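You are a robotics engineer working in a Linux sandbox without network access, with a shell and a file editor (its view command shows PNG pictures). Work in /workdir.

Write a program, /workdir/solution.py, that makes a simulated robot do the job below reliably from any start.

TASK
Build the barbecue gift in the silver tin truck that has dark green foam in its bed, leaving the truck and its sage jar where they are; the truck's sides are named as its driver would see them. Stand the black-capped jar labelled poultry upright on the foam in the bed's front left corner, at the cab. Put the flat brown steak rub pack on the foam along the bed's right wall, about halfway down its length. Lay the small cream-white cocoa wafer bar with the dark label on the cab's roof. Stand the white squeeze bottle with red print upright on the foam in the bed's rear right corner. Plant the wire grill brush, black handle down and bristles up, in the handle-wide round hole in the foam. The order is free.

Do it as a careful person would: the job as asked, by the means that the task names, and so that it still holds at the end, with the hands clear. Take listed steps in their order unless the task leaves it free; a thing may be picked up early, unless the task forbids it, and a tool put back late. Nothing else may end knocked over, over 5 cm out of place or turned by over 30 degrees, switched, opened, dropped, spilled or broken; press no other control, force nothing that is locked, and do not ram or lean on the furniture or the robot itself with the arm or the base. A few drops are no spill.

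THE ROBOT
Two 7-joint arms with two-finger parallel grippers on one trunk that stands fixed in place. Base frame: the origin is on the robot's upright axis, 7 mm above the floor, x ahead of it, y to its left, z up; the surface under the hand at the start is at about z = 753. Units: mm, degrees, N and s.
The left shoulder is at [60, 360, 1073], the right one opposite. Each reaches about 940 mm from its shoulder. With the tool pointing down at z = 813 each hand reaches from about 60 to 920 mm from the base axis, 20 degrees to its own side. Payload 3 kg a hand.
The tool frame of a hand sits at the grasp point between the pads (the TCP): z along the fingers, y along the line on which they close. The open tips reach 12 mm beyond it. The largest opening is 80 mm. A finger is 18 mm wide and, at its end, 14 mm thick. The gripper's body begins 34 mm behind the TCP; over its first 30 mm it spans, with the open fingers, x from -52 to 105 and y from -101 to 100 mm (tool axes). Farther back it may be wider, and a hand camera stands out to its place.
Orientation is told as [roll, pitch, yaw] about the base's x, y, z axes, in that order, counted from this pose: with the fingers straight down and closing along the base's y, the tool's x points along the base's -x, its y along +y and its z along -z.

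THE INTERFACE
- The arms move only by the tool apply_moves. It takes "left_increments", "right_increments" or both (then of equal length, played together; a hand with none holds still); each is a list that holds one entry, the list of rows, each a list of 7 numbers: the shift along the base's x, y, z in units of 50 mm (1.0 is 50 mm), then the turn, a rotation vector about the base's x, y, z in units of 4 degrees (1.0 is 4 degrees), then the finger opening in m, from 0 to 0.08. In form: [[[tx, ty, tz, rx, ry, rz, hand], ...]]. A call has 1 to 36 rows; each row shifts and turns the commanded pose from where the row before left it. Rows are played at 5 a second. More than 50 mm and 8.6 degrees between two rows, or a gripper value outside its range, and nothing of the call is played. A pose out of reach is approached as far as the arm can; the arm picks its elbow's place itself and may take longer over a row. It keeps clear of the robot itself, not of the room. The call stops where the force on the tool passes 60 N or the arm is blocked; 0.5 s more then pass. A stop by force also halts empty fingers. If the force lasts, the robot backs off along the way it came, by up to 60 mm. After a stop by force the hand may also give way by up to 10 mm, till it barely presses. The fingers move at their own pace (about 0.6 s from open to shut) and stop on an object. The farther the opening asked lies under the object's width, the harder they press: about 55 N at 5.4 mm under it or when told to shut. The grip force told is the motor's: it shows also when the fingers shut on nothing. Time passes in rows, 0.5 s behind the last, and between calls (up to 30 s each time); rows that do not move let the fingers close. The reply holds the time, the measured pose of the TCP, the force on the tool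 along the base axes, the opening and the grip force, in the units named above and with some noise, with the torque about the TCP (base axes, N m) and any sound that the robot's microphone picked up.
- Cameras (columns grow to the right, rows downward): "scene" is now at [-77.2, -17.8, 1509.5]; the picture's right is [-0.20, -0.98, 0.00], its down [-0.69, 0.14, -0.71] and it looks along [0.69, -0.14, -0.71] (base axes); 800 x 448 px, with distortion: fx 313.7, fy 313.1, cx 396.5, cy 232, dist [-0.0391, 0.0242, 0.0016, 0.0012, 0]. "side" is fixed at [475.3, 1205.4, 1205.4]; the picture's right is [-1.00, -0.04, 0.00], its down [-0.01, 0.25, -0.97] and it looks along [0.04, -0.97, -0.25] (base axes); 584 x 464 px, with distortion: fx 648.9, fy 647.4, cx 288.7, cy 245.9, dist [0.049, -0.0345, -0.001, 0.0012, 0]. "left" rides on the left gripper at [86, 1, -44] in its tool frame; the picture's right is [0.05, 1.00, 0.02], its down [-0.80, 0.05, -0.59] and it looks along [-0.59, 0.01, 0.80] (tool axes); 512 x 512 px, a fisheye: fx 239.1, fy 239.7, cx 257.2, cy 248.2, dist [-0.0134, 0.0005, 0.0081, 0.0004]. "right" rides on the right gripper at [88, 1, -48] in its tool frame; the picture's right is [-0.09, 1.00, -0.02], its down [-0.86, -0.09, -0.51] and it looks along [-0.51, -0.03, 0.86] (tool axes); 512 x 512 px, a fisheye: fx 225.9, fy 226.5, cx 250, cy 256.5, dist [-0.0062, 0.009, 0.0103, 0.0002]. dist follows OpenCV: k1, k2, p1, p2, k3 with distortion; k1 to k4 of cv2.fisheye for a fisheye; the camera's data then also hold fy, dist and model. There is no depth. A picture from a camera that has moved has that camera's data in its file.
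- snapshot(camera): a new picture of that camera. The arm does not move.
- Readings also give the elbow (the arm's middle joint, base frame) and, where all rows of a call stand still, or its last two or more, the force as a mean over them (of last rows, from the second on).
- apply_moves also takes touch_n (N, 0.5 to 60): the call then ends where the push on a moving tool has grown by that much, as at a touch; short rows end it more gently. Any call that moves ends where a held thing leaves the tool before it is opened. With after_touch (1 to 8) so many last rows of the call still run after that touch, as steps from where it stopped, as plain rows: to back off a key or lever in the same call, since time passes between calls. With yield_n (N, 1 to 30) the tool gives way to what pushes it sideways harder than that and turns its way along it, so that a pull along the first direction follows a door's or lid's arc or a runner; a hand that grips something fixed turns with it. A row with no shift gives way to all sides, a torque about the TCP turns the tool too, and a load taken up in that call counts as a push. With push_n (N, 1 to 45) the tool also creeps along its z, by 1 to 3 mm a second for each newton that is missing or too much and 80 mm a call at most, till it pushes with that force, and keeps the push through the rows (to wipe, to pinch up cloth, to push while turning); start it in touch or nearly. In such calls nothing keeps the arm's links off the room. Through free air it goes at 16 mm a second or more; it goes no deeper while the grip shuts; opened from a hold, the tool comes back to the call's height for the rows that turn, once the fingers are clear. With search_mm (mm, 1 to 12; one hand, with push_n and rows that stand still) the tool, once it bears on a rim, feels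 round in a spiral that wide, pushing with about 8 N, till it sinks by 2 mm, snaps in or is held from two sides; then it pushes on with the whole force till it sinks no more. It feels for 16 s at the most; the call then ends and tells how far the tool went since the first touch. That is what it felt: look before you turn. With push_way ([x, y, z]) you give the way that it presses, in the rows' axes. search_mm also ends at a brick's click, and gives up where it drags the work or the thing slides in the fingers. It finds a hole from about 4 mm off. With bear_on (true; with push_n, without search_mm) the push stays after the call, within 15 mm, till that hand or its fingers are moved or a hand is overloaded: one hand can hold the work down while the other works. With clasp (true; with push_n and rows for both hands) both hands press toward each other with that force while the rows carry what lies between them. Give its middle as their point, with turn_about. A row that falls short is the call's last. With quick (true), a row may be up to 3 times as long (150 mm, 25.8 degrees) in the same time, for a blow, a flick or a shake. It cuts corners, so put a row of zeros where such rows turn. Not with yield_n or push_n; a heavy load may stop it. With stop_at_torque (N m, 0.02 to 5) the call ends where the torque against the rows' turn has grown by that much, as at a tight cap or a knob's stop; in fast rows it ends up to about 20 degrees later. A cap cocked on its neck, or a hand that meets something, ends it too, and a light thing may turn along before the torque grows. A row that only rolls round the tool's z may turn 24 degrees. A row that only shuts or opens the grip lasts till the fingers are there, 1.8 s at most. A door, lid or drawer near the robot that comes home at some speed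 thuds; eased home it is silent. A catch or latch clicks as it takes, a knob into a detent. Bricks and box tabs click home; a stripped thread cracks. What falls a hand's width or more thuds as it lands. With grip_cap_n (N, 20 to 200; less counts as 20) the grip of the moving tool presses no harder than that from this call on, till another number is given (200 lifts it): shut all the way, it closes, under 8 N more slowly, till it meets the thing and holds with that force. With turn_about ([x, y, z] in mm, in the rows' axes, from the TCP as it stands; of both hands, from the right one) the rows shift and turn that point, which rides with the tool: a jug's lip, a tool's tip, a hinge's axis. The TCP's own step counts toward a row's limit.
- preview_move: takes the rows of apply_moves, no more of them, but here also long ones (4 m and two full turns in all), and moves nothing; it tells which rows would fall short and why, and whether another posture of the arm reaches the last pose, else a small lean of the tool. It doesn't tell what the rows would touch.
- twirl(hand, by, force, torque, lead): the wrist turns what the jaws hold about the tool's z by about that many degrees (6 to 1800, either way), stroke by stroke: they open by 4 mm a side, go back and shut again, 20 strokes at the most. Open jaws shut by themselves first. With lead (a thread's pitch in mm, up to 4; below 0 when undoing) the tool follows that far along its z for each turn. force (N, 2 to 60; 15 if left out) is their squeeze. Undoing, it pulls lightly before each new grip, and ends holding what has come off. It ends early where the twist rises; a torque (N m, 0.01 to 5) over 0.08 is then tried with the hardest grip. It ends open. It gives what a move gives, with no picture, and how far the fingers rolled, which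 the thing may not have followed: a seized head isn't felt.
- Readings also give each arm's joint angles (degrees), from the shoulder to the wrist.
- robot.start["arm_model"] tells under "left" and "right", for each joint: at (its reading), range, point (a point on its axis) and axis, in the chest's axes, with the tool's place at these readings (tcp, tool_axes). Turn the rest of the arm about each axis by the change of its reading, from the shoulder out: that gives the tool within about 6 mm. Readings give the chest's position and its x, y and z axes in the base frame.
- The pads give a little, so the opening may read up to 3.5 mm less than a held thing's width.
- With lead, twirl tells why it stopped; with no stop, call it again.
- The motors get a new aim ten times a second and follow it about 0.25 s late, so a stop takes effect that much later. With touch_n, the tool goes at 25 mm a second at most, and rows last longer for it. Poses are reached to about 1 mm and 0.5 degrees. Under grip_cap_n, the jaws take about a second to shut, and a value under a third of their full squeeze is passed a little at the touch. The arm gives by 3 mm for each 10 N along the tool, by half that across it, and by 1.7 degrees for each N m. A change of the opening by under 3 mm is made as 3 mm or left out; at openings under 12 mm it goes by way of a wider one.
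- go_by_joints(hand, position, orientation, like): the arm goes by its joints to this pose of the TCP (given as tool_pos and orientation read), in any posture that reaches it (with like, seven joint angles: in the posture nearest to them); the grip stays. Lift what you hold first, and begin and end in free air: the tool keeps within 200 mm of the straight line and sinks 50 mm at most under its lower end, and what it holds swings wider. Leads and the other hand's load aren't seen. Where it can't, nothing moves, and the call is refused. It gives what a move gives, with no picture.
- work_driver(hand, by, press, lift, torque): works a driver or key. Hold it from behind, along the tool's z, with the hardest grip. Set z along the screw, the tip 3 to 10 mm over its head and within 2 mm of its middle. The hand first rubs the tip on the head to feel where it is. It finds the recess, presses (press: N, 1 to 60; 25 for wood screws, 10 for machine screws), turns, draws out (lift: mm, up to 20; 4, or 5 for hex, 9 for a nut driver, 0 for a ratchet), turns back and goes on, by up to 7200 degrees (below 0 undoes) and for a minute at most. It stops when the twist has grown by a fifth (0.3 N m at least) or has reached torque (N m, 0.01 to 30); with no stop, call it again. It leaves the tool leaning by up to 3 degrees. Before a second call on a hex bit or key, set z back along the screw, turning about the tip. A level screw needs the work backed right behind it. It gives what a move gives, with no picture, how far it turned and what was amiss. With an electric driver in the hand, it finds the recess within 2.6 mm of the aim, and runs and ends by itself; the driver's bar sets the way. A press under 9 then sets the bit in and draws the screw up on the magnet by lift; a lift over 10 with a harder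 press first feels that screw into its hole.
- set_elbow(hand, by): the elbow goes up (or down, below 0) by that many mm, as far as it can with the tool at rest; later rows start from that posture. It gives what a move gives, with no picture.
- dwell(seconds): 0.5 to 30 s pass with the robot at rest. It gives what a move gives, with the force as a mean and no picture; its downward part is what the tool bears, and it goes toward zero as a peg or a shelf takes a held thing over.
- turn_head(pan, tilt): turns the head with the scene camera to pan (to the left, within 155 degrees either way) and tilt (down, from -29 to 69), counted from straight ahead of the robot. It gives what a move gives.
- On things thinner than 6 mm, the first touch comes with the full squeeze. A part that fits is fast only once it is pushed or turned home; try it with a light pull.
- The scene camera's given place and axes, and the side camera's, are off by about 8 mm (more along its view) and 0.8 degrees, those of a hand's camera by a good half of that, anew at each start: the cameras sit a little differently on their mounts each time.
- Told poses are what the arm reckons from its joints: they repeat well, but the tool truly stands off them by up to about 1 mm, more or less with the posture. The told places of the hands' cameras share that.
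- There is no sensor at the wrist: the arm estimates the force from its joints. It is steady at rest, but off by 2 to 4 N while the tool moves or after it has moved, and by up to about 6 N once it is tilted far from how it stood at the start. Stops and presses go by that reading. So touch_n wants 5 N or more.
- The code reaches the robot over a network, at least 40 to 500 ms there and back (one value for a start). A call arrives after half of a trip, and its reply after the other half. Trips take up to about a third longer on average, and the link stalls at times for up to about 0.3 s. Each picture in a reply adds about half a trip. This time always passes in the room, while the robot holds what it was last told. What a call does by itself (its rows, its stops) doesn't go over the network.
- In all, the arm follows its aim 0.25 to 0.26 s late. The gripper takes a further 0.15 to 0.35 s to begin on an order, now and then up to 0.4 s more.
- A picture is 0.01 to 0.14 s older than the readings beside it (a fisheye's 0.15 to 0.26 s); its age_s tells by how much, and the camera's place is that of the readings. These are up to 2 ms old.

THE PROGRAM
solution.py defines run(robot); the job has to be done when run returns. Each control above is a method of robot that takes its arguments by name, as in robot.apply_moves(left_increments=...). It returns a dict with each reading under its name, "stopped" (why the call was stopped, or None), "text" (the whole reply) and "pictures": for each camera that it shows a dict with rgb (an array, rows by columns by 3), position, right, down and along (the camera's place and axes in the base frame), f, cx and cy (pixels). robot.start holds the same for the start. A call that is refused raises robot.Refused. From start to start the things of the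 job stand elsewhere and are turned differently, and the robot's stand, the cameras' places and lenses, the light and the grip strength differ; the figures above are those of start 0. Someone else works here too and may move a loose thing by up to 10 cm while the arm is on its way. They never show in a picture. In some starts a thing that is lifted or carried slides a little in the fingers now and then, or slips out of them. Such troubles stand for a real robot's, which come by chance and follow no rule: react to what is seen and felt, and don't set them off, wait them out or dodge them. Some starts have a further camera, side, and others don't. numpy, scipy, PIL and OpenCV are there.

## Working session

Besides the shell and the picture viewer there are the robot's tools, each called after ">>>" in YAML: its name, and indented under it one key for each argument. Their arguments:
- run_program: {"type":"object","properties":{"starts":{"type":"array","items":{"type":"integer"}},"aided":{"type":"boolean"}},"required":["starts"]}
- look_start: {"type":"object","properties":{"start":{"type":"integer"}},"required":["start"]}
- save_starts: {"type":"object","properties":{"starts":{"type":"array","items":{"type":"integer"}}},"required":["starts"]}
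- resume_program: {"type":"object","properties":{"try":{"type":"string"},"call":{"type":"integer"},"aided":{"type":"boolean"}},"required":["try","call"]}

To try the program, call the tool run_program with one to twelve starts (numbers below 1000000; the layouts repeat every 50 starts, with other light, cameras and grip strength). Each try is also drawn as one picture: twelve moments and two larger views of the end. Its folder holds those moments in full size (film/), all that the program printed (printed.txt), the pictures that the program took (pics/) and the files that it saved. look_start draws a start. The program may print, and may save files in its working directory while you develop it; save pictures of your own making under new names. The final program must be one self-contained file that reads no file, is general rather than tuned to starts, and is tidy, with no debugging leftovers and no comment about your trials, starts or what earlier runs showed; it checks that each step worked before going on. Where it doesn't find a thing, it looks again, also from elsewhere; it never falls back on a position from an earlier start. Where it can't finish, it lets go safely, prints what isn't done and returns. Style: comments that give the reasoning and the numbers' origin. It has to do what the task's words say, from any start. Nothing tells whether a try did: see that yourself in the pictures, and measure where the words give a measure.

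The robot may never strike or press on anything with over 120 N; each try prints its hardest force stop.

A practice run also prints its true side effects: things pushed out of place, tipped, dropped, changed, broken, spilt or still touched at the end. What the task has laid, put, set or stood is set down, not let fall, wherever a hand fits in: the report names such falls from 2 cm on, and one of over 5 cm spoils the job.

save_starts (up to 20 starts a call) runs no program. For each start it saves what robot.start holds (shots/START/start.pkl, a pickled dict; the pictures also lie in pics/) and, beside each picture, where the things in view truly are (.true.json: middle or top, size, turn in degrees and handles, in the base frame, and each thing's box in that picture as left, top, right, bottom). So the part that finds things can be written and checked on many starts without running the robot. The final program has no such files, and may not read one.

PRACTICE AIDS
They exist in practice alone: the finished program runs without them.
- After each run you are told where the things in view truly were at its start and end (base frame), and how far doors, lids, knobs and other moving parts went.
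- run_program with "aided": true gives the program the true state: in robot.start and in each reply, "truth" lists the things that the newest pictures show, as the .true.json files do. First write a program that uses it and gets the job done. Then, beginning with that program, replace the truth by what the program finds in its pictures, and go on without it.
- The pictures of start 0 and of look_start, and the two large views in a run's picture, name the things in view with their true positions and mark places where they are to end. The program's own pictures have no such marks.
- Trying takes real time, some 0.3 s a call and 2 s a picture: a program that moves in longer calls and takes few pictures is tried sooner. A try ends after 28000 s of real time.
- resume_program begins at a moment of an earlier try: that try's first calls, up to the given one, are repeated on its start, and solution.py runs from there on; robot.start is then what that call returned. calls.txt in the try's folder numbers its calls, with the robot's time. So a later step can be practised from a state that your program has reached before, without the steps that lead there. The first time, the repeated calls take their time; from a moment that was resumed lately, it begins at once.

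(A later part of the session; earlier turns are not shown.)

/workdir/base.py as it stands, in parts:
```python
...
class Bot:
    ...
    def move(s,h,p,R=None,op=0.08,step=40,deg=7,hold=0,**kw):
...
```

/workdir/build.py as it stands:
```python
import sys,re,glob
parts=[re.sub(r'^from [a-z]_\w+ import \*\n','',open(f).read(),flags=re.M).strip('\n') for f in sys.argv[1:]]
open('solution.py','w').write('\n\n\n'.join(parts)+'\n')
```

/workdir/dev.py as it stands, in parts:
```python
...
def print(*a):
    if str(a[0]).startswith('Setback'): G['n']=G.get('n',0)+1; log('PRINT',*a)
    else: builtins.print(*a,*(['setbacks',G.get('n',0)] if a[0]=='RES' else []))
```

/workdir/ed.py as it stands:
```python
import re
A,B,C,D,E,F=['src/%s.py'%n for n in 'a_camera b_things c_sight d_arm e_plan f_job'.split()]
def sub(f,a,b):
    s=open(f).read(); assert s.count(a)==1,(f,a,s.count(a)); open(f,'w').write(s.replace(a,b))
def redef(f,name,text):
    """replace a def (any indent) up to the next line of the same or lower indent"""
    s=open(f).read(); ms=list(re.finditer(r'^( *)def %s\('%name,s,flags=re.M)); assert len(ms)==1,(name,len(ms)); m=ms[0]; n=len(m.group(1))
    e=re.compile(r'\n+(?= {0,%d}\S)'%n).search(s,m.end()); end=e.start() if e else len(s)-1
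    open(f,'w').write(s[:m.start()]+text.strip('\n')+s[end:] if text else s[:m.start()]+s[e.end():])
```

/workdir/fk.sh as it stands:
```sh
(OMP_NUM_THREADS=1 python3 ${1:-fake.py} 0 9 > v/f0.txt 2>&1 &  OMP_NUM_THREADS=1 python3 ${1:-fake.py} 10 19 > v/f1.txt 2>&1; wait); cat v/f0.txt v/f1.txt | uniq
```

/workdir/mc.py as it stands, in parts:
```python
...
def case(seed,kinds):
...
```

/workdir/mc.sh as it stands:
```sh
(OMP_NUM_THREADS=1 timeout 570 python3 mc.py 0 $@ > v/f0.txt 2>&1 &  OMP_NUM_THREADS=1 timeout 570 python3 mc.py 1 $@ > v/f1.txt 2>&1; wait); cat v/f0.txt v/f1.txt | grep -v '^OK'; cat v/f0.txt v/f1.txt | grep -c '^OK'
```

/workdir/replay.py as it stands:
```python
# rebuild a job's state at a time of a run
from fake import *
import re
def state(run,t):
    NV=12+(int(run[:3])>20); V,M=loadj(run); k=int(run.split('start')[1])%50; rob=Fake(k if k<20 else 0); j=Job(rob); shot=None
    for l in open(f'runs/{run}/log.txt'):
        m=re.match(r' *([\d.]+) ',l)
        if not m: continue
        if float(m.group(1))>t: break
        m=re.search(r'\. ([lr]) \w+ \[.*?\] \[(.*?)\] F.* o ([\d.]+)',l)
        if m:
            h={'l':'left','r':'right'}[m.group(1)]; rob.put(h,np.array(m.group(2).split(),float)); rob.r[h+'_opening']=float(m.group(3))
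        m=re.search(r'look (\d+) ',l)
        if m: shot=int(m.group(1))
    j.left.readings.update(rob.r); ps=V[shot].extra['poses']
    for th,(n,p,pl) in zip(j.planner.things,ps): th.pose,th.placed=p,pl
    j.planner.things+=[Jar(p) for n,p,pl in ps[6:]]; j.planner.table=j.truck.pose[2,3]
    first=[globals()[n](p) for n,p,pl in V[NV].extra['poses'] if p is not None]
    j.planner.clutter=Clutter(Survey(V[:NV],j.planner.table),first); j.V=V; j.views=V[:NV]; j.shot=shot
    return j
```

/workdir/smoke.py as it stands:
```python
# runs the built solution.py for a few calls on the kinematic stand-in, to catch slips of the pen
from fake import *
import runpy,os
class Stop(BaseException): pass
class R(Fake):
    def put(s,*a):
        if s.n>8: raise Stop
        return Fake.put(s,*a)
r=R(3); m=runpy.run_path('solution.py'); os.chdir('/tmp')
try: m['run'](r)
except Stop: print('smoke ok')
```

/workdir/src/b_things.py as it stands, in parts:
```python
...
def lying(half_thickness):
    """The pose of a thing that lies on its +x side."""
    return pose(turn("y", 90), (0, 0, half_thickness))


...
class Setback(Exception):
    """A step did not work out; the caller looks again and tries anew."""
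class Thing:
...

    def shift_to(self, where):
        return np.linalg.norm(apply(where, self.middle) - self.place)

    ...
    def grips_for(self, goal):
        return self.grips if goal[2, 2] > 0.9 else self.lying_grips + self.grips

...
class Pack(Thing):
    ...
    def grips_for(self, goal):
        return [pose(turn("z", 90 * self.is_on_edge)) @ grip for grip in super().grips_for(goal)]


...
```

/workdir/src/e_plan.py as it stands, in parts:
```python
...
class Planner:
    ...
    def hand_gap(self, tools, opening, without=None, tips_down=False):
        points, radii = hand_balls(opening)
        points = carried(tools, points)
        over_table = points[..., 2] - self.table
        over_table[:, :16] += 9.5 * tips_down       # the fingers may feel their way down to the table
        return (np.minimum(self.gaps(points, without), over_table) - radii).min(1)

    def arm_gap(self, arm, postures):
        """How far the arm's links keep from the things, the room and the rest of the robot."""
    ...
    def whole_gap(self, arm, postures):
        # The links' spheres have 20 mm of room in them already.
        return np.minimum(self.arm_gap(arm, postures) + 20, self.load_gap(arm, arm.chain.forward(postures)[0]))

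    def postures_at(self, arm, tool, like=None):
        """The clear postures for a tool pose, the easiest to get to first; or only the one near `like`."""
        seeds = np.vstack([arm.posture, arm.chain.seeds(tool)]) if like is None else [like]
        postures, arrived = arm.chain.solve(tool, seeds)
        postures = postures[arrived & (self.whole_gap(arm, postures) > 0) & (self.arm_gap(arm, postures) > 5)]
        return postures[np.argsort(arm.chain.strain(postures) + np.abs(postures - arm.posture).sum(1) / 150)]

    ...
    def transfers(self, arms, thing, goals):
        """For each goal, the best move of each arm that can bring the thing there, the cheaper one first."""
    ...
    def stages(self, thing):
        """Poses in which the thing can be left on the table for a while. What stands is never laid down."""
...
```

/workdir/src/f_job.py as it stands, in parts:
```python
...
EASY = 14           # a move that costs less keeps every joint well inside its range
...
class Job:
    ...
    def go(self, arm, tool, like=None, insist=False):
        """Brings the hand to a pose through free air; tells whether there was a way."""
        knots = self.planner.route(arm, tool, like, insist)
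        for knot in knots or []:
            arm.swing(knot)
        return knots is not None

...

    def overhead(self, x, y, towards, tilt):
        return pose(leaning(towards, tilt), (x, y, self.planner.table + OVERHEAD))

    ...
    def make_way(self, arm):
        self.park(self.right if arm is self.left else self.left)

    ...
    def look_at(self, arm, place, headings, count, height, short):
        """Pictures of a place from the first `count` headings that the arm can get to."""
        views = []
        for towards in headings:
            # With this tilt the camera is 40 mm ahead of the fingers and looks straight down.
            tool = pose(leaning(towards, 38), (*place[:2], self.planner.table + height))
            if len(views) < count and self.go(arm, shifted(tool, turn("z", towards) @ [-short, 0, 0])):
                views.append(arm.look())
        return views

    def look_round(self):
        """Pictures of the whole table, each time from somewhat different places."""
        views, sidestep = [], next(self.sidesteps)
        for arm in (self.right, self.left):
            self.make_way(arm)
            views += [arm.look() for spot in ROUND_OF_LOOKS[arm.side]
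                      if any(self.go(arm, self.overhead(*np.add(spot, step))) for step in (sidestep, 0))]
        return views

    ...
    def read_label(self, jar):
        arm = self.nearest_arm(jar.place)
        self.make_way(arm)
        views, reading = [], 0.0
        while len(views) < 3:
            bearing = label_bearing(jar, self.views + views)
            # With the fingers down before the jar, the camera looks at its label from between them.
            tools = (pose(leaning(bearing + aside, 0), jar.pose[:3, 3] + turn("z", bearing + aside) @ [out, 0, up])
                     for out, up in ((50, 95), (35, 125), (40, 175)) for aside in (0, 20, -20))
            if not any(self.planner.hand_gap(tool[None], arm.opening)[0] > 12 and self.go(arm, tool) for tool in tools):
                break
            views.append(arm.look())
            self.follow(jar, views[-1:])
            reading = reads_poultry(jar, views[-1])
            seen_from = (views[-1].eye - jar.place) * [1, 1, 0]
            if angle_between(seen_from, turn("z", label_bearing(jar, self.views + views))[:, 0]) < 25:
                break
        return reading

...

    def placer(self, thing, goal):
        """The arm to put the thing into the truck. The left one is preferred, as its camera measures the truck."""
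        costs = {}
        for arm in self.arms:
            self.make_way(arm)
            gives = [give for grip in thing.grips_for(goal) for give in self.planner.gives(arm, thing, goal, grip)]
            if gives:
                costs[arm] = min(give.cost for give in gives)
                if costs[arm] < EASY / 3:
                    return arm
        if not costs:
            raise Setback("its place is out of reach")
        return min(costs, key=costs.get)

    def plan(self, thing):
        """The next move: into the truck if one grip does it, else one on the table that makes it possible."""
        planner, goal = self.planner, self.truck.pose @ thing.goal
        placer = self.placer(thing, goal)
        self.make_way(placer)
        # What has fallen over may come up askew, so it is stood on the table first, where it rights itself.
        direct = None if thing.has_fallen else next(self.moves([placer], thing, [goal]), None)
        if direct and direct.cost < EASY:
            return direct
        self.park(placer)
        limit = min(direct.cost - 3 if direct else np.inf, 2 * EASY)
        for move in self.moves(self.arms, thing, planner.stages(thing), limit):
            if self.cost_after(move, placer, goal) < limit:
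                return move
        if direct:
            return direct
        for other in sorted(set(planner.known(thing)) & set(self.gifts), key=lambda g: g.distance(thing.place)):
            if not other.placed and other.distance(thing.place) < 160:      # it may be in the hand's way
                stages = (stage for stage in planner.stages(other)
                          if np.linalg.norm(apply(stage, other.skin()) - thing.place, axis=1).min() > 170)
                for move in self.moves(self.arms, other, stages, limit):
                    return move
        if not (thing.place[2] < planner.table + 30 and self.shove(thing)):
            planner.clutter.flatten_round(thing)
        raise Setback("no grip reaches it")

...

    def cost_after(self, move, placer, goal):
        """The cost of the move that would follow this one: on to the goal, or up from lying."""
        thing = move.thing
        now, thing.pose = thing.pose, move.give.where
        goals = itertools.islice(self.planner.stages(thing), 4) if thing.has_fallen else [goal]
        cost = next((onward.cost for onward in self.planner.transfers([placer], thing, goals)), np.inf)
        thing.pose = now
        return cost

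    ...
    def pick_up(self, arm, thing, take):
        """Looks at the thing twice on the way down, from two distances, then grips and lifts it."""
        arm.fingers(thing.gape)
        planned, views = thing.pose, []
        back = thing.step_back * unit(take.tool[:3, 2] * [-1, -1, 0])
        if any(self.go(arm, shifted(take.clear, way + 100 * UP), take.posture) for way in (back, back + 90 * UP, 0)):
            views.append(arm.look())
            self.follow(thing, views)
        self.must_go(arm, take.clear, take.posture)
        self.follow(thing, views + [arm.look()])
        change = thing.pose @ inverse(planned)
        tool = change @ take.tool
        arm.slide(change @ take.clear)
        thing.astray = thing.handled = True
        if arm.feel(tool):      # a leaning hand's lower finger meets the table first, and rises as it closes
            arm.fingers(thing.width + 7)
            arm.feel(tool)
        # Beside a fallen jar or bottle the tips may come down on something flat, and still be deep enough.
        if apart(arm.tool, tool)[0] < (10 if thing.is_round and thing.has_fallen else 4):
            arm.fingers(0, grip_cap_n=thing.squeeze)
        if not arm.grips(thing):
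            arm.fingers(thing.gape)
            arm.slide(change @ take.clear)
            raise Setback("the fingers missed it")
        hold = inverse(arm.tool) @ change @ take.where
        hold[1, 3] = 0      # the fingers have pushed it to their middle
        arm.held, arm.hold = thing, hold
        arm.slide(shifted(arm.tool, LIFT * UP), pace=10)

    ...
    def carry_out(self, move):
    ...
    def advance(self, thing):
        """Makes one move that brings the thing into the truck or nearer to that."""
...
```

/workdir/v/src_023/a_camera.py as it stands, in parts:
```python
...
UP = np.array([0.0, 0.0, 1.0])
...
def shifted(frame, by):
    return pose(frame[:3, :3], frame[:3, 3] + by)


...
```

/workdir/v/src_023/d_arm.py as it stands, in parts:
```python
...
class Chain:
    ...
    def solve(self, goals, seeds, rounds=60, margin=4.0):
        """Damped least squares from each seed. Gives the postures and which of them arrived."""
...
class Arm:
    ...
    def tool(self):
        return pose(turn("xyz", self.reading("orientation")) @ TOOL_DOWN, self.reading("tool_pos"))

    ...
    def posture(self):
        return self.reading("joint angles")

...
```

>>> run_program:
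  starts: [126,118]
  aided: true

```text
start 126: the program ran to its end; ended at 615 s after 291 calls; force stops 0; side effects: none; picture: runs/027_start126/film.png
truly, at the start (base frame, mm): poultry jar middle [570.0, 237.0, 817.0], turned -32.0 degrees; truck bed's front left corner top [806.0, -58.0, 813.0], turned 62.0 degrees; steak rub pack middle [277.0, -291.0, 818.0], turned -48.0 degrees; truck bed's right side top [852.0, -118.0, 818.0], turned 62.0 degrees; cocoa candy bar middle [521.0, -50.0, 776.0], turned -156.0 degrees; gift truck roof top [854.0, -29.0, 891.0], turned 62.0 degrees; squeeze bottle middle [627.0, -222.0, 855.0], turned -157.0 degrees; truck bed's rear right corner top [798.0, -186.0, 815.0], turned 62.0 degrees; grill brush middle [387.0, -179.0, 783.0], turned -89.0 degrees; round foam hole top [790.0, -93.0, 787.0], turned 62.0 degrees; nozzle tip cap middle [627.0, -222.0, 979.0], turned -157.0 degrees; cap tether middle [617.0, -239.0, 954.0]; jar cap middle [570.0, 237.0, 858.0], turned -32.0 degrees; nozzle cap middle [627.0, -222.0, 955.0], turned -157.0 degrees; stick-on gift bow middle [551.0, 340.0, 780.0], turned -108.0 degrees; jar cap middle [645.0, -494.0, 858.0], turned -84.0 degrees
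truly, at the end (base frame, mm): poultry jar middle [807.0, -55.0, 860.0], turned -45.0 degrees; truck bed's front left corner top [808.0, -55.0, 813.0], turned 61.0 degrees; steak rub pack middle [847.0, -133.0, 866.0], turned 65.0 degrees; truck bed's right side top [853.0, -115.0, 818.0], turned 61.0 degrees; cocoa candy bar middle [856.0, -28.0, 897.0], turned -29.0 degrees; gift truck roof top [855.0, -26.0, 891.0], turned 62.0 degrees; squeeze bottle middle [800.0, -186.0, 900.0], turned -169.0 degrees; truck bed's rear right corner top [799.0, -183.0, 815.0], turned 61.0 degrees; grill brush middle [806.0, -63.0, 961.0], turned 62.0 degrees; round foam hole top [791.0, -90.0, 787.0], turned 61.0 degrees; glue gun switch middle [616.0, -827.0, 868.0], slid to 0.0 (shut 0.0, open 9.0); hot glue stick middle [632.0, -821.0, 857.0], turned 48.0 degrees; box lid middle [701.0, 482.0, 866.0], turned -121.0 degrees; hot glue gun middle [608.0, -831.0, 823.0], turned 22.0 degrees; hot glue stick middle [640.0, -662.0, 827.0], turned -125.0 degrees; glue gun trigger middle [608.0, -830.0, 806.0], turned to -0.0 degrees (shut 0.0, open 26.0)
truly, parts that move: glue gun trigger turns from 0 (shut) to 26 (open) degrees: -0 at the start, -0 to -0 on the way, -0 at the end; gift truck front left wheel turns from 0 (shut) to 360 (open) degrees: -0 at the start, -0 to 5.6 on the way, 5.6 at the end; gift truck rear left wheel turns from 0 (shut) to 360 (open) degrees: -0 at the start, -0 to 5.6 on the way, 5.6 at the end; gift truck rear right wheel turns from 0 (shut) to 360 (open) degrees: 5.6 at the start, 5.6 to 5.7 on the way, 5.6 at the end; glue gun switch slides from 0 (shut) to 9 (open) mm: 0 at the start, 0 to 0 on the way, 0 at the end
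RES bar [-3, 1, 0]/0 pack [1, 0, 0]/0 jar [0, 1, 0]/0 bottle [-2, -3, 0]/2 brush [4, -1, 0]/1 setbacks 0

start 118: the program ran to its end; ended at 607 s after 306 calls; force stops 0; side effects: none; picture: runs/027_start118/film.png
truly, at the start (base frame, mm): poultry jar middle [498.0, 85.0, 804.0], turned -97.0 degrees; truck bed's front left corner top [770.0, -2.0, 800.0], turned 64.0 degrees; steak rub pack middle [578.0, -261.0, 805.0], turned -78.0 degrees; truck bed's right side top [819.0, -61.0, 805.0], turned 64.0 degrees; cocoa candy bar middle [541.0, 11.0, 763.0], turned -72.0 degrees; gift truck roof top [817.0, 29.0, 878.0], turned 64.0 degrees; squeeze bottle middle [588.0, -169.0, 842.0], turned 145.0 degrees; truck bed's rear right corner top [767.0, -130.0, 802.0], turned 64.0 degrees; grill brush middle [363.0, -97.0, 770.0], turned -90.0 degrees; round foam hole top [755.0, -38.0, 774.0], turned 64.0 degrees; nozzle tip cap middle [588.0, -169.0, 966.0], turned 145.0 degrees; cap tether middle [568.0, -169.0, 942.0]; nozzle cap middle [588.0, -169.0, 942.0], turned 145.0 degrees; jar cap middle [498.0, 85.0, 845.0], turned -97.0 degrees; jar cap middle [644.0, -443.0, 845.0], turned -79.0 degrees; jar cap middle [638.0, -524.0, 845.0], turned -71.0 degrees
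truly, at the end (base frame, mm): poultry jar middle [771.0, -5.0, 847.0], turned -109.0 degrees; truck bed's front left corner top [770.0, -5.0, 800.0], turned 64.0 degrees; steak rub pack middle [812.0, -82.0, 853.0], turned -120.0 degrees; truck bed's right side top [818.0, -63.0, 805.0], turned 64.0 degrees; cocoa candy bar middle [820.0, 27.0, 884.0], turned -25.0 degrees; gift truck roof top [816.0, 27.0, 878.0], turned 64.0 degrees; squeeze bottle middle [769.0, -134.0, 887.0], turned 135.0 degrees; truck bed's rear right corner top [766.0, -132.0, 802.0], turned 64.0 degrees; grill brush middle [767.0, -12.0, 948.0], turned 65.0 degrees; round foam hole top [755.0, -40.0, 774.0], turned 64.0 degrees; box lid middle [610.0, 514.0, 847.0], turned -43.0 degrees; glue gun switch middle [610.0, -778.0, 855.0], slid to 0.0 (shut 0.0, open 9.0); hot glue stick middle [626.0, -772.0, 844.0], turned 50.0 degrees; hot glue gun middle [602.0, -782.0, 810.0], turned 24.0 degrees; hot glue stick middle [619.0, -683.0, 814.0], turned -133.0 degrees; gift box middle [610.0, 514.0, 802.0], turned -43.0 degrees
truly, parts that move: glue gun trigger turns from 0 (shut) to 26 (open) degrees: -0 at the start, -0 to -0 on the way, -0 at the end; gift truck front left wheel turns from 0 (shut) to 360 (open) degrees: -0 at the start, -5.6 to 0.2 on the way, -5.6 at the end; glue gun switch slides from 0 (shut) to 9 (open) mm: 0 at the start, 0 to 0 on the way, 0 at the end; gift truck rear left wheel turns from 0 (shut) to 360 (open) degrees: -0 at the start, -5.6 to -0 on the way, -5.6 at the end; gift truck front right wheel turns from 0 (shut) to 360 (open) degrees: -0 at the start, -5.6 to 0.2 on the way, -5.6 at the end; gift truck rear right wheel turns from 0 (shut) to 360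 (open) degrees: -5.6 at the start, -5.6 to -5.6 on the way, -5.6 at the end; thermometer needle turns from 0 (shut) to 240 (open) degrees: 12 at the start, 12 to 12 on the way, 12 at the end
RES bar [1, -1, 0]/0 pack [-1, 0, 0]/0 jar [1, -1, 0]/0 bottle [-1, -3, 0]/2 brush [4, 1, 0]/2 setbacks 0
```

```bash
cd /workdir && grep -h "PLAN" runs/027_*/log.txt | cut -c1-110; python3 build.py src/[a-f]_*.py && python3 smoke.py; awk 'length>120' src/*.py; sed -n 1,32p solution.py; python3 -m pyflakes solution.py 2>&1 | head
```

```text
 159.1   PLAN right poultry jar to [372. 134. 757.] 0.1: 0.0 0.0 tilt 20 az -70 10.7s
 200.3   PLAN right cocoa wafer bar to [820.  29. 878.] 4.7: 0.4 2.5 tilt 45 az -90 0.9s
 273.6   PLAN right steak rub pack to [812. -82. 805.] 3.8: 1.7 0.5 tilt 32 az -90 8.2s
 361.9   PLAN right poultry jar to [770.  -6. 800.] 2.4: 0.0 0.7 tilt 20 az -30 11.9s
 445.8   PLAN right squeeze bottle to [ 766. -133.  802.] 0.3: 0.0 0.0 tilt 78 az 0 5.6s
 523.3   PLAN right grill brush to [755. -41. 774.] 1.4: 0.3 0.0 tilt 80 az -90 5.4s
 169.3   PLAN right cocoa wafer bar to [856. -27. 889.] 5.1: 0.4 2.6 tilt 45 az -90 10.1s
 259.3   PLAN right steak rub pack to [ 847. -133.  816.] 4.5: 1.8 0.5 tilt 32 az -90 6.4s
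 357.8   PLAN right poultry jar to [807. -56. 811.] 2.4: 0.0 0.8 tilt 20 az -30 9.5s
 446.2   PLAN right squeeze bottle to [ 800. -182.  813.] 0.3: 0.0 0.0 tilt 78 az 0 5.4s
 527.9   PLAN right grill brush to [791. -89. 785.] 1.6: 0.5 0.0 tilt 80 az -90 5.2s
smoke ok
"""Builds the barbecue gift in the tin truck.

1. Both hands take pictures all over the table. The pictures calibrate the hands' cameras against
   each other; then each thing is found by its colours and pinned down by fitting its outline. The
   black-capped jars look alike, so their labels are read from near by.
2. The five things go in one by one, the low ones first. A planner picks the grip, the posture and
   a low path that keep clear of everything. Where no single grip serves, it sets the thing down in
   between, or moves what is in the way.
3. Each step is checked: a picture before the grip, the fingers' opening and force on the way, a
   picture of the truck before lowering, the touch on setting down, and pictures of the result.
   After a setback the hand is emptied, the thing is looked for again and the move is planned anew.
"""
import collections
import copy
import functools
import itertools

import cv2
import numpy as np
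from scipy import ndimage, optimize
from scipy.spatial.transform import Rotation

UP = np.array([0.0, 0.0, 1.0])
TOOL_DOWN = np.diag([-1.0, 1.0, -1.0])      # the tool's axes at orientation [0, 0, 0]


# ----------------------------------------------------------------------------------------------
# Poses (4 x 4 matrices) and solids; mm and degrees throughout
# ----------------------------------------------------------------------------------------------

def turn(axis, angle):
    return Rotation.from_euler(axis, angle, degrees=True).as_matrix()
python3.13: No module named pyflakes
```

```bash
cd /workdir && cat mc.py | head -50; time sh mc.sh 0 40 01122334
```

```text
# Monte-Carlo of fallen things on real clutter maps. mc.py part seed count kinds
from replay import *
import copy,os,io,contextlib
if not os.path.exists('v/lay.pkl'):
    L={}
    for r,V,T in pickle.load(open('v/surv.pkl','rb')):
        k=int(r.split('start')[1])%50
        if k in L: continue
        P=true_poses(list(T.values())); th=[c(P[c.name]) for c in(Truck,Bar,Pack,Jar,Bottle,Brush)]; S=Survey(V,P['truck'][2,3])
        th+=[Jar(w) for m,w in S.sightings(Jar(),th,[pose()],7)]; c=Clutter(S,th); c.gaps=c.gaps.astype(np.float32); L[k]=([t.pose for t in th],c)
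    pickle.dump(L,open('v/lay.pkl','wb'))
L=pickle.load(open('v/lay.pkl','rb'))
def case(seed,kinds):
    rng=np.random.default_rng(seed); k=list(L)[seed%len(L)]; n=int(rng.choice(kinds)); j=J(Fake(k)); p=j.planner; poses,c=L[k]; p.clutter=copy.copy(c); j.out=[]; j.is_jar_chosen=True
    for t,w in zip(p.things,poses): t.pose=w
    p.things+=[Jar(w) for w in poses[6:]]; p.table=poses[0][2,3]
    for t in j.gifts[:n]: t.pose=j.truck.pose@t.goal; t.placed=True
    t=j.gifts[n]; src=t.place; moved=rng.random()<0.25
    for _ in range(999):
        rest=t.rests[0 if moved or len(t.rests)==1 else 2 if n==1 and rng.random()<.2 else 1]; rest=shifted(rest,apply(rest,t.middle)*[-1,-1,0])
        spot=src+(0 if moved else (rng.random()**2*.8 if seed<1000 else .55+.3*rng.random()))*(j.truck.place-src)+rng.normal(size=3)*50; spot[2]=p.table
        w=pose(turn('z',heading(poses[5][:3,2])+rng.normal()*35 if n==4 else rng.random()*360),spot)@rest; pts=apply(w,t.skin())
        if p.gaps(pts,t).min()>1 and spot[0]>250 and pts[:,0].min()>150: break
    t.pose=w; return j,t,k
if __name__=='__main__':
  for seed in (list(eval(sys.argv[2])) if ',' in sys.argv[2] else range(int(sys.argv[2]),int(sys.argv[2])+int(sys.argv[3])))[int(sys.argv[1])::2]:
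    j,t,k=case(seed,[int(c) for c in sys.argv[4]]); t0=time.time(); d='%d L%d %s %s h%d z%d'%(seed,k,t.name.split()[-1],t.place[:2].round(),heading(t.pose[:3,2]),round(t.pose[2,2]+2*abs(t.pose[2,1]))); f=io.StringIO()
    with contextlib.redirect_stdout(f):
        for _ in range(7):
            if not t.placed and f.getvalue().count('Setback')<3: j.attempt(j.advance,t)
    print('OK ' if t.placed else 'BAD',d,*[o for o in j.out if o[0]!='h'],f.getvalue()[9:27].strip(),'%.0fs'%(time.time()-t0),flush=True)
BAD 21 L1 pack [ 315. -364.] h40 z0 pack:r* 2.2/0.0 pack:r* 2.2/0.0 pack:r* 2.2/0.0 no clear way for t 57s
BAD 37 L6 pack [549. -76.] h46 z2 its place is out o 2s
38
real	2m44.880s
user	5m19.489s
sys	0m0.875s
```

```bash
cd /workdir && python3 - <<'E'
from ed import *
sub(A,"import copy\n","import contextlib\nimport copy\n")
sub(B,'''    def shift_to(self, where):''','''    @contextlib.contextmanager
    def imagined_at(self, where):
        """For planning what comes after a move."""
        now, self.pose = self.pose, where
        try:
            yield
        finally:
            self.pose = now

    def shift_to(self, where):''')
redef(F,'placer','''
    def placer(self, thing, goal):
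        """The arm to put the thing into the truck. The left one is preferred, as its camera measures the truck."""
        costs = {}
        for arm in self.arms:
            self.make_way(arm)
            with thing.imagined_at(goal):
                gives = [give for grip in thing.grips_for(goal) for give in self.planner.gives(arm, thing, goal, grip)]
            if gives:
                costs[arm] = min(give.cost for give in gives)
                if costs[arm] < EASY / 3:
                    return arm
        if not costs:
            raise Setback("its place is out of reach")
        return min(costs, key=costs.get)
''')
redef(F,'cost_after','''
    def cost_after(self, move, placer, goal):
        """The cost of the move that would follow this one: on to the goal, or up from lying."""
        thing = move.thing
        with thing.imagined_at(move.give.where):
            goals = itertools.islice(self.planner.stages(thing), 4) if thing.has_fallen else [goal]
            return next((onward.cost for onward in self.planner.transfers([placer], thing, goals)), np.inf)
''')
E
cat > t72.py <<'E'
from mc import *
import traceback
j,t,k=case(21,[int(c) for c in '01122334'])
try: j.advance(t)
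except Setback: traceback.print_exc()
print(j.out,j.right.tool[:3,3],j.right.posture,j.right.held)
E
python3 t72.py 2>&1 | grep -v '^ *[~^]*$' | tail -20; sh mc.sh 37,21 0 01122334
```

```text
Traceback (most recent call last):
  File "/workdir/t72.py", line 4, in <module>
    try: j.advance(t)
  File "/workdir/src/f_job.py", line 454, in advance
    self.carry_out(self.plan(thing))
  File "/workdir/src/f_job.py", line 432, in carry_out
    self.pick_up(arm, move.thing, move.take)
  File "/workdir/fake.py", line 44, in pick_up
    def pick_up(s,arm,*a): Job.pick_up(s,arm,*a); s.robot.top=0; s.robot.arm=arm; s.robot.tb=s.planner.table
  File "/workdir/src/f_job.py", line 330, in pick_up
    self.must_go(arm, take.clear, take.posture)
  File "/workdir/src/f_job.py", line 47, in must_go
    raise Setback("no clear way for the arm")
b_things.Setback: no clear way for the arm
['pack:r* 2.2/0.0'] [ 479.8732809  -223.78979855  935.02201724] [ -46.53878379   23.60500317   71.05058738  126.04322207  -28.44375405   77.87093908 -177.92397846] None
BAD 21 L1 pack [ 315. -364.] h40 z0 pack:r* 2.2/0.0 pack:r* 2.2/0.0 pack:r* 2.2/0.0 no clear way for t 58s
1
```

```bash
cd /workdir && cat > t72.py <<'E'
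from mc import *
j,t,k=case(21,[int(c) for c in '01122334']); p=j.planner; a=j.right
m=j.plan(t)
try: j.carry_out(m)
except Setback: pass
print(m.take.clear[:3,3],m.take.posture.round(),a.posture.round(),a.opening)
q=p.postures_at(a,m.take.clear,m.take.posture); print(q.round())
q,ok=a.chain.solve(m.take.clear,[m.take.posture]); print(ok,p.whole_gap(a,q),p.arm_gap(a,q))
L=np.linspace(a.posture,q[0],12); print(p.arm_gap(a,L).round(),p.whole_gap(a,L).round())
E
python3 t72.py
```

```text
[ 358.15288857 -327.58799519  834.97685557] [ -63.    1.   71.  161.  -22.   45. -193.] [ -47.   24.   71.  126.  -28.   78. -178.] 76.0
[[ -61.    6.   71.  157.  -25.   50. -188.]]
[ True] [26.1065464] [66.07142481]
[92. 88. 83. 80. 77. 74. 71. 69. 68. 67. 66. 66.] [  3.  -0.  -3.  -4.  -4. -14. -22. -23. -16.  -4.  10.  26.]
```

```bash
cd /workdir && python3 - <<'E'
from ed import *
sub(F,'''    def overhead(self, x, y, towards, tilt):''','''    def go_to_look(self, arm, tool, like=None):
        """A picture can be had from elsewhere too, so the hand keeps twice the arm model's 6 mm from everything."""
        return self.planner.hand_gap(tool[None], arm.opening)[0] > 12 and self.go(arm, tool, like)

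    def overhead(self, x, y, towards, tilt):''')
sub(F,"if len(views) < count and self.go(arm, shifted(","if len(views) < count and self.go_to_look(arm, shifted(")
sub(F,"if any(self.go(arm, self.overhead(*np.add(spot, step)))","if any(self.go_to_look(arm, self.overhead(*np.add(spot, step)))")
sub(F,"if not any(self.planner.hand_gap(tool[None], arm.opening)[0] > 12 and self.go(arm, tool) for tool in tools):","if not any(self.go_to_look(arm, tool) for tool in tools):")
sub(F,'''        if any(self.go(arm, shifted(take.clear, way + 100 * UP), take.posture) for way in (back, back + 90 * UP, 0)):
''','''        lookouts = [shifted(take.clear, way + 100 * UP) for way in (back, back + 90 * UP, 0)]
        if any(self.go_to_look(arm, tool, take.posture) for tool in lookouts):
''')
E
awk 'length>120' src/*.py; sh mc.sh 37,21 0 01122334; sh fk.sh | cut -c1-170
```

```text
2
0 3 bar:l 0.6/2.9 h53 v2 pack:l 0.0/2.3 h49 v2 jar:l 0.0/0.5 h51 v2 bottle:l 0.0/0.5 h51 v2 brush:l 0.3/0.1 h49 v1 154 15s
1 3 bar:l 0.4/2.2 h52 v2 pack:l 0.0/0.0 h69 v2 jar:l 0.0/0.0 h51 v2 bottle:l 0.0/0.0 h52 v2 brush:l 0.3/0.2 h49 v2 163 12s
2 3 bar:l 0.5/2.5 h73 v2 pack:l 0.0/0.0 h70 v2 jar:l 0.0/0.7 h51 v2 bottle:l 0.0/0.0 h51 v2 brush:l 0.3/0.1 h49 v2 163 13s
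3 3 bar:l 0.9/2.4 h52 v2 pack:l 0.0/0.1 h69 v2 jar:l 0.0/0.0 h51 v2 bottle:l 0.0/0.1 h51 v2 brush:l 0.3/0.2 h49 v2 158 14s
4 3 bar:l 0.6/2.2 h52 v2 pack:r* 0.6/0.0 pack:l 0.3/0.0 h49 v2 jar:l 0.0/0.0 h50 v2 bottle:l 0.0/0.0 h52 v2 brush:l 0.4/0.1 h49 v2 180 15s
5 3 bar:l 0.4/2.3 h52 v2 pack:l 0.8/0.0 h58 v2 jar:l 0.0/0.5 h51 v2 bottle:l 0.0/0.1 h52 v2 brush:l 0.4/0.1 h49 v2 151 14s
6 3 bar:l 0.4/2.7 h133 v2 pack:l 0.0/0.6 h81 v2 jar:l 0.0/0.3 h51 v2 bottle:l 0.0/0.2 h52 v2 brush:l 0.3/0.1 h49 v2 170 16s
7 3 bar:l 0.3/2.2 h52 v2 pack:l 0.0/0.0 h70 v2 jar:l 0.0/0.1 h50 v2 bottle:l 0.0/0.0 h52 v2 brush:l 0.3/0.2 h49 v2 156 13s
8 3 bar:l 0.4/2.3 h52 v2 pack:l 0.0/0.0 h49 v2 jar:l 0.0/0.0 h51 v2 bottle:l 0.0/0.0 h52 v2 brush:l 0.4/0.1 h49 v2 154 13s
9 3 bar:l 0.7/2.6 h53 v2 pack:l 0.0/0.1 h49 v2 jar:l 0.0/0.6 h51 v2 bottle:l 0.0/0.1 h52 v2 brush:l 0.3/0.1 h49 v2 160 15s
10 3 bar:l 0.4/2.4 h132 v2 pack:l 2.7/0.0 h70 v2 jar:l 0.0/0.0 h50 v2 bottle:l 0.0/0.0 h51 v2 brush:l 0.3/0.2 h49 v2 177 14s
11 3 bar:l 0.4/2.6 h53 v2 pack:l 2.9/0.5 h50 v2 jar:l 0.0/0.8 h51 v2 bottle:l 0.0/0.1 h52 v2 brush:l 0.4/0.1 h49 v2 159 14s
12 3 bar:l 1.7/2.4 h52 v2 pack:l 0.0/0.1 h70 v2 jar:l 0.0/0.0 h51 v2 bottle:l 0.0/0.1 h52 v2 brush:l 0.3/0.2 h49 v2 167 13s
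13 3 bar:l 0.3/2.4 h52 v2 pack:l 0.0/0.0 h49 v2 jar:l 0.0/0.1 h51 v2 bottle:l 0.0/0.0 h51 v2 brush:l 0.3/0.1 h49 v2 151 13s
14 3 bar:l 0.6/2.6 h53 v2 pack:l 0.0/0.0 h76 v2 jar:l 0.0/0.7 h51 v2 bottle:l 0.0/0.0 h52 v2 brush:l 0.3/0.1 h49 v2 162 13s
15 3 bar:l 0.3/2.3 h52 v2 pack:l 0.0/0.6 h49 v2 jar:l 0.0/0.5 h51 v2 bottle:l 0.0/0.1 h52 v2 brush:l 0.3/0.2 h49 v2 163 16s
16 3 bar:l 0.4/2.5 h53 v2 pack:l 0.0/0.0 h70 v2 jar:l 0.0/0.0 h51 v2 bottle:l 0.0/0.0 h52 v2 brush:l 0.3/0.1 h49 v2 156 12s
17 3 bar:l 0.4/2.4 h52 v2 pack:l 0.0/0.1 h70 v2 jar:l 0.0/0.0 h51 v2 bottle:l 0.0/0.1 h52 v2 brush:l 0.4/0.2 h49 v2 154 12s
18 3 jar:r* 0.0/0.0 bar:l 0.4/2.2 h53 v2 pack:l 1.2/0.5 h76 v2 jar:l 0.0/0.6 h58 v2 bottle:l 0.1/0.0 h51 v2 brush:l 0.3/0.1 h49 v2 183 20s
19 3 bar:l 0.7/2.6 h53 v2 pack:l 2.4/0.0 h50 v2 jar:l 0.0/0.0 h50 v2 bottle:l 0.0/0.0 h51 v2 brush:l 0.4/0.1 h49 v2 159 13s
```

```bash
cd /workdir && time sh mc.sh 40 100 01122334
```

```text
100
real	7m2.919s
user	13m57.193s
sys	0m0.824s
```

```bash
cd /workdir && python3 build.py src/[a-f]_*.py && python3 smoke.py && cp solution.py v/solution_028.py && rm -rf v/src_028 && cp -r src v/src_028; grep -c . solution.py; grep -n "truth\|pickle\|open(" solution.py
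```

```text
smoke ok
1711
```

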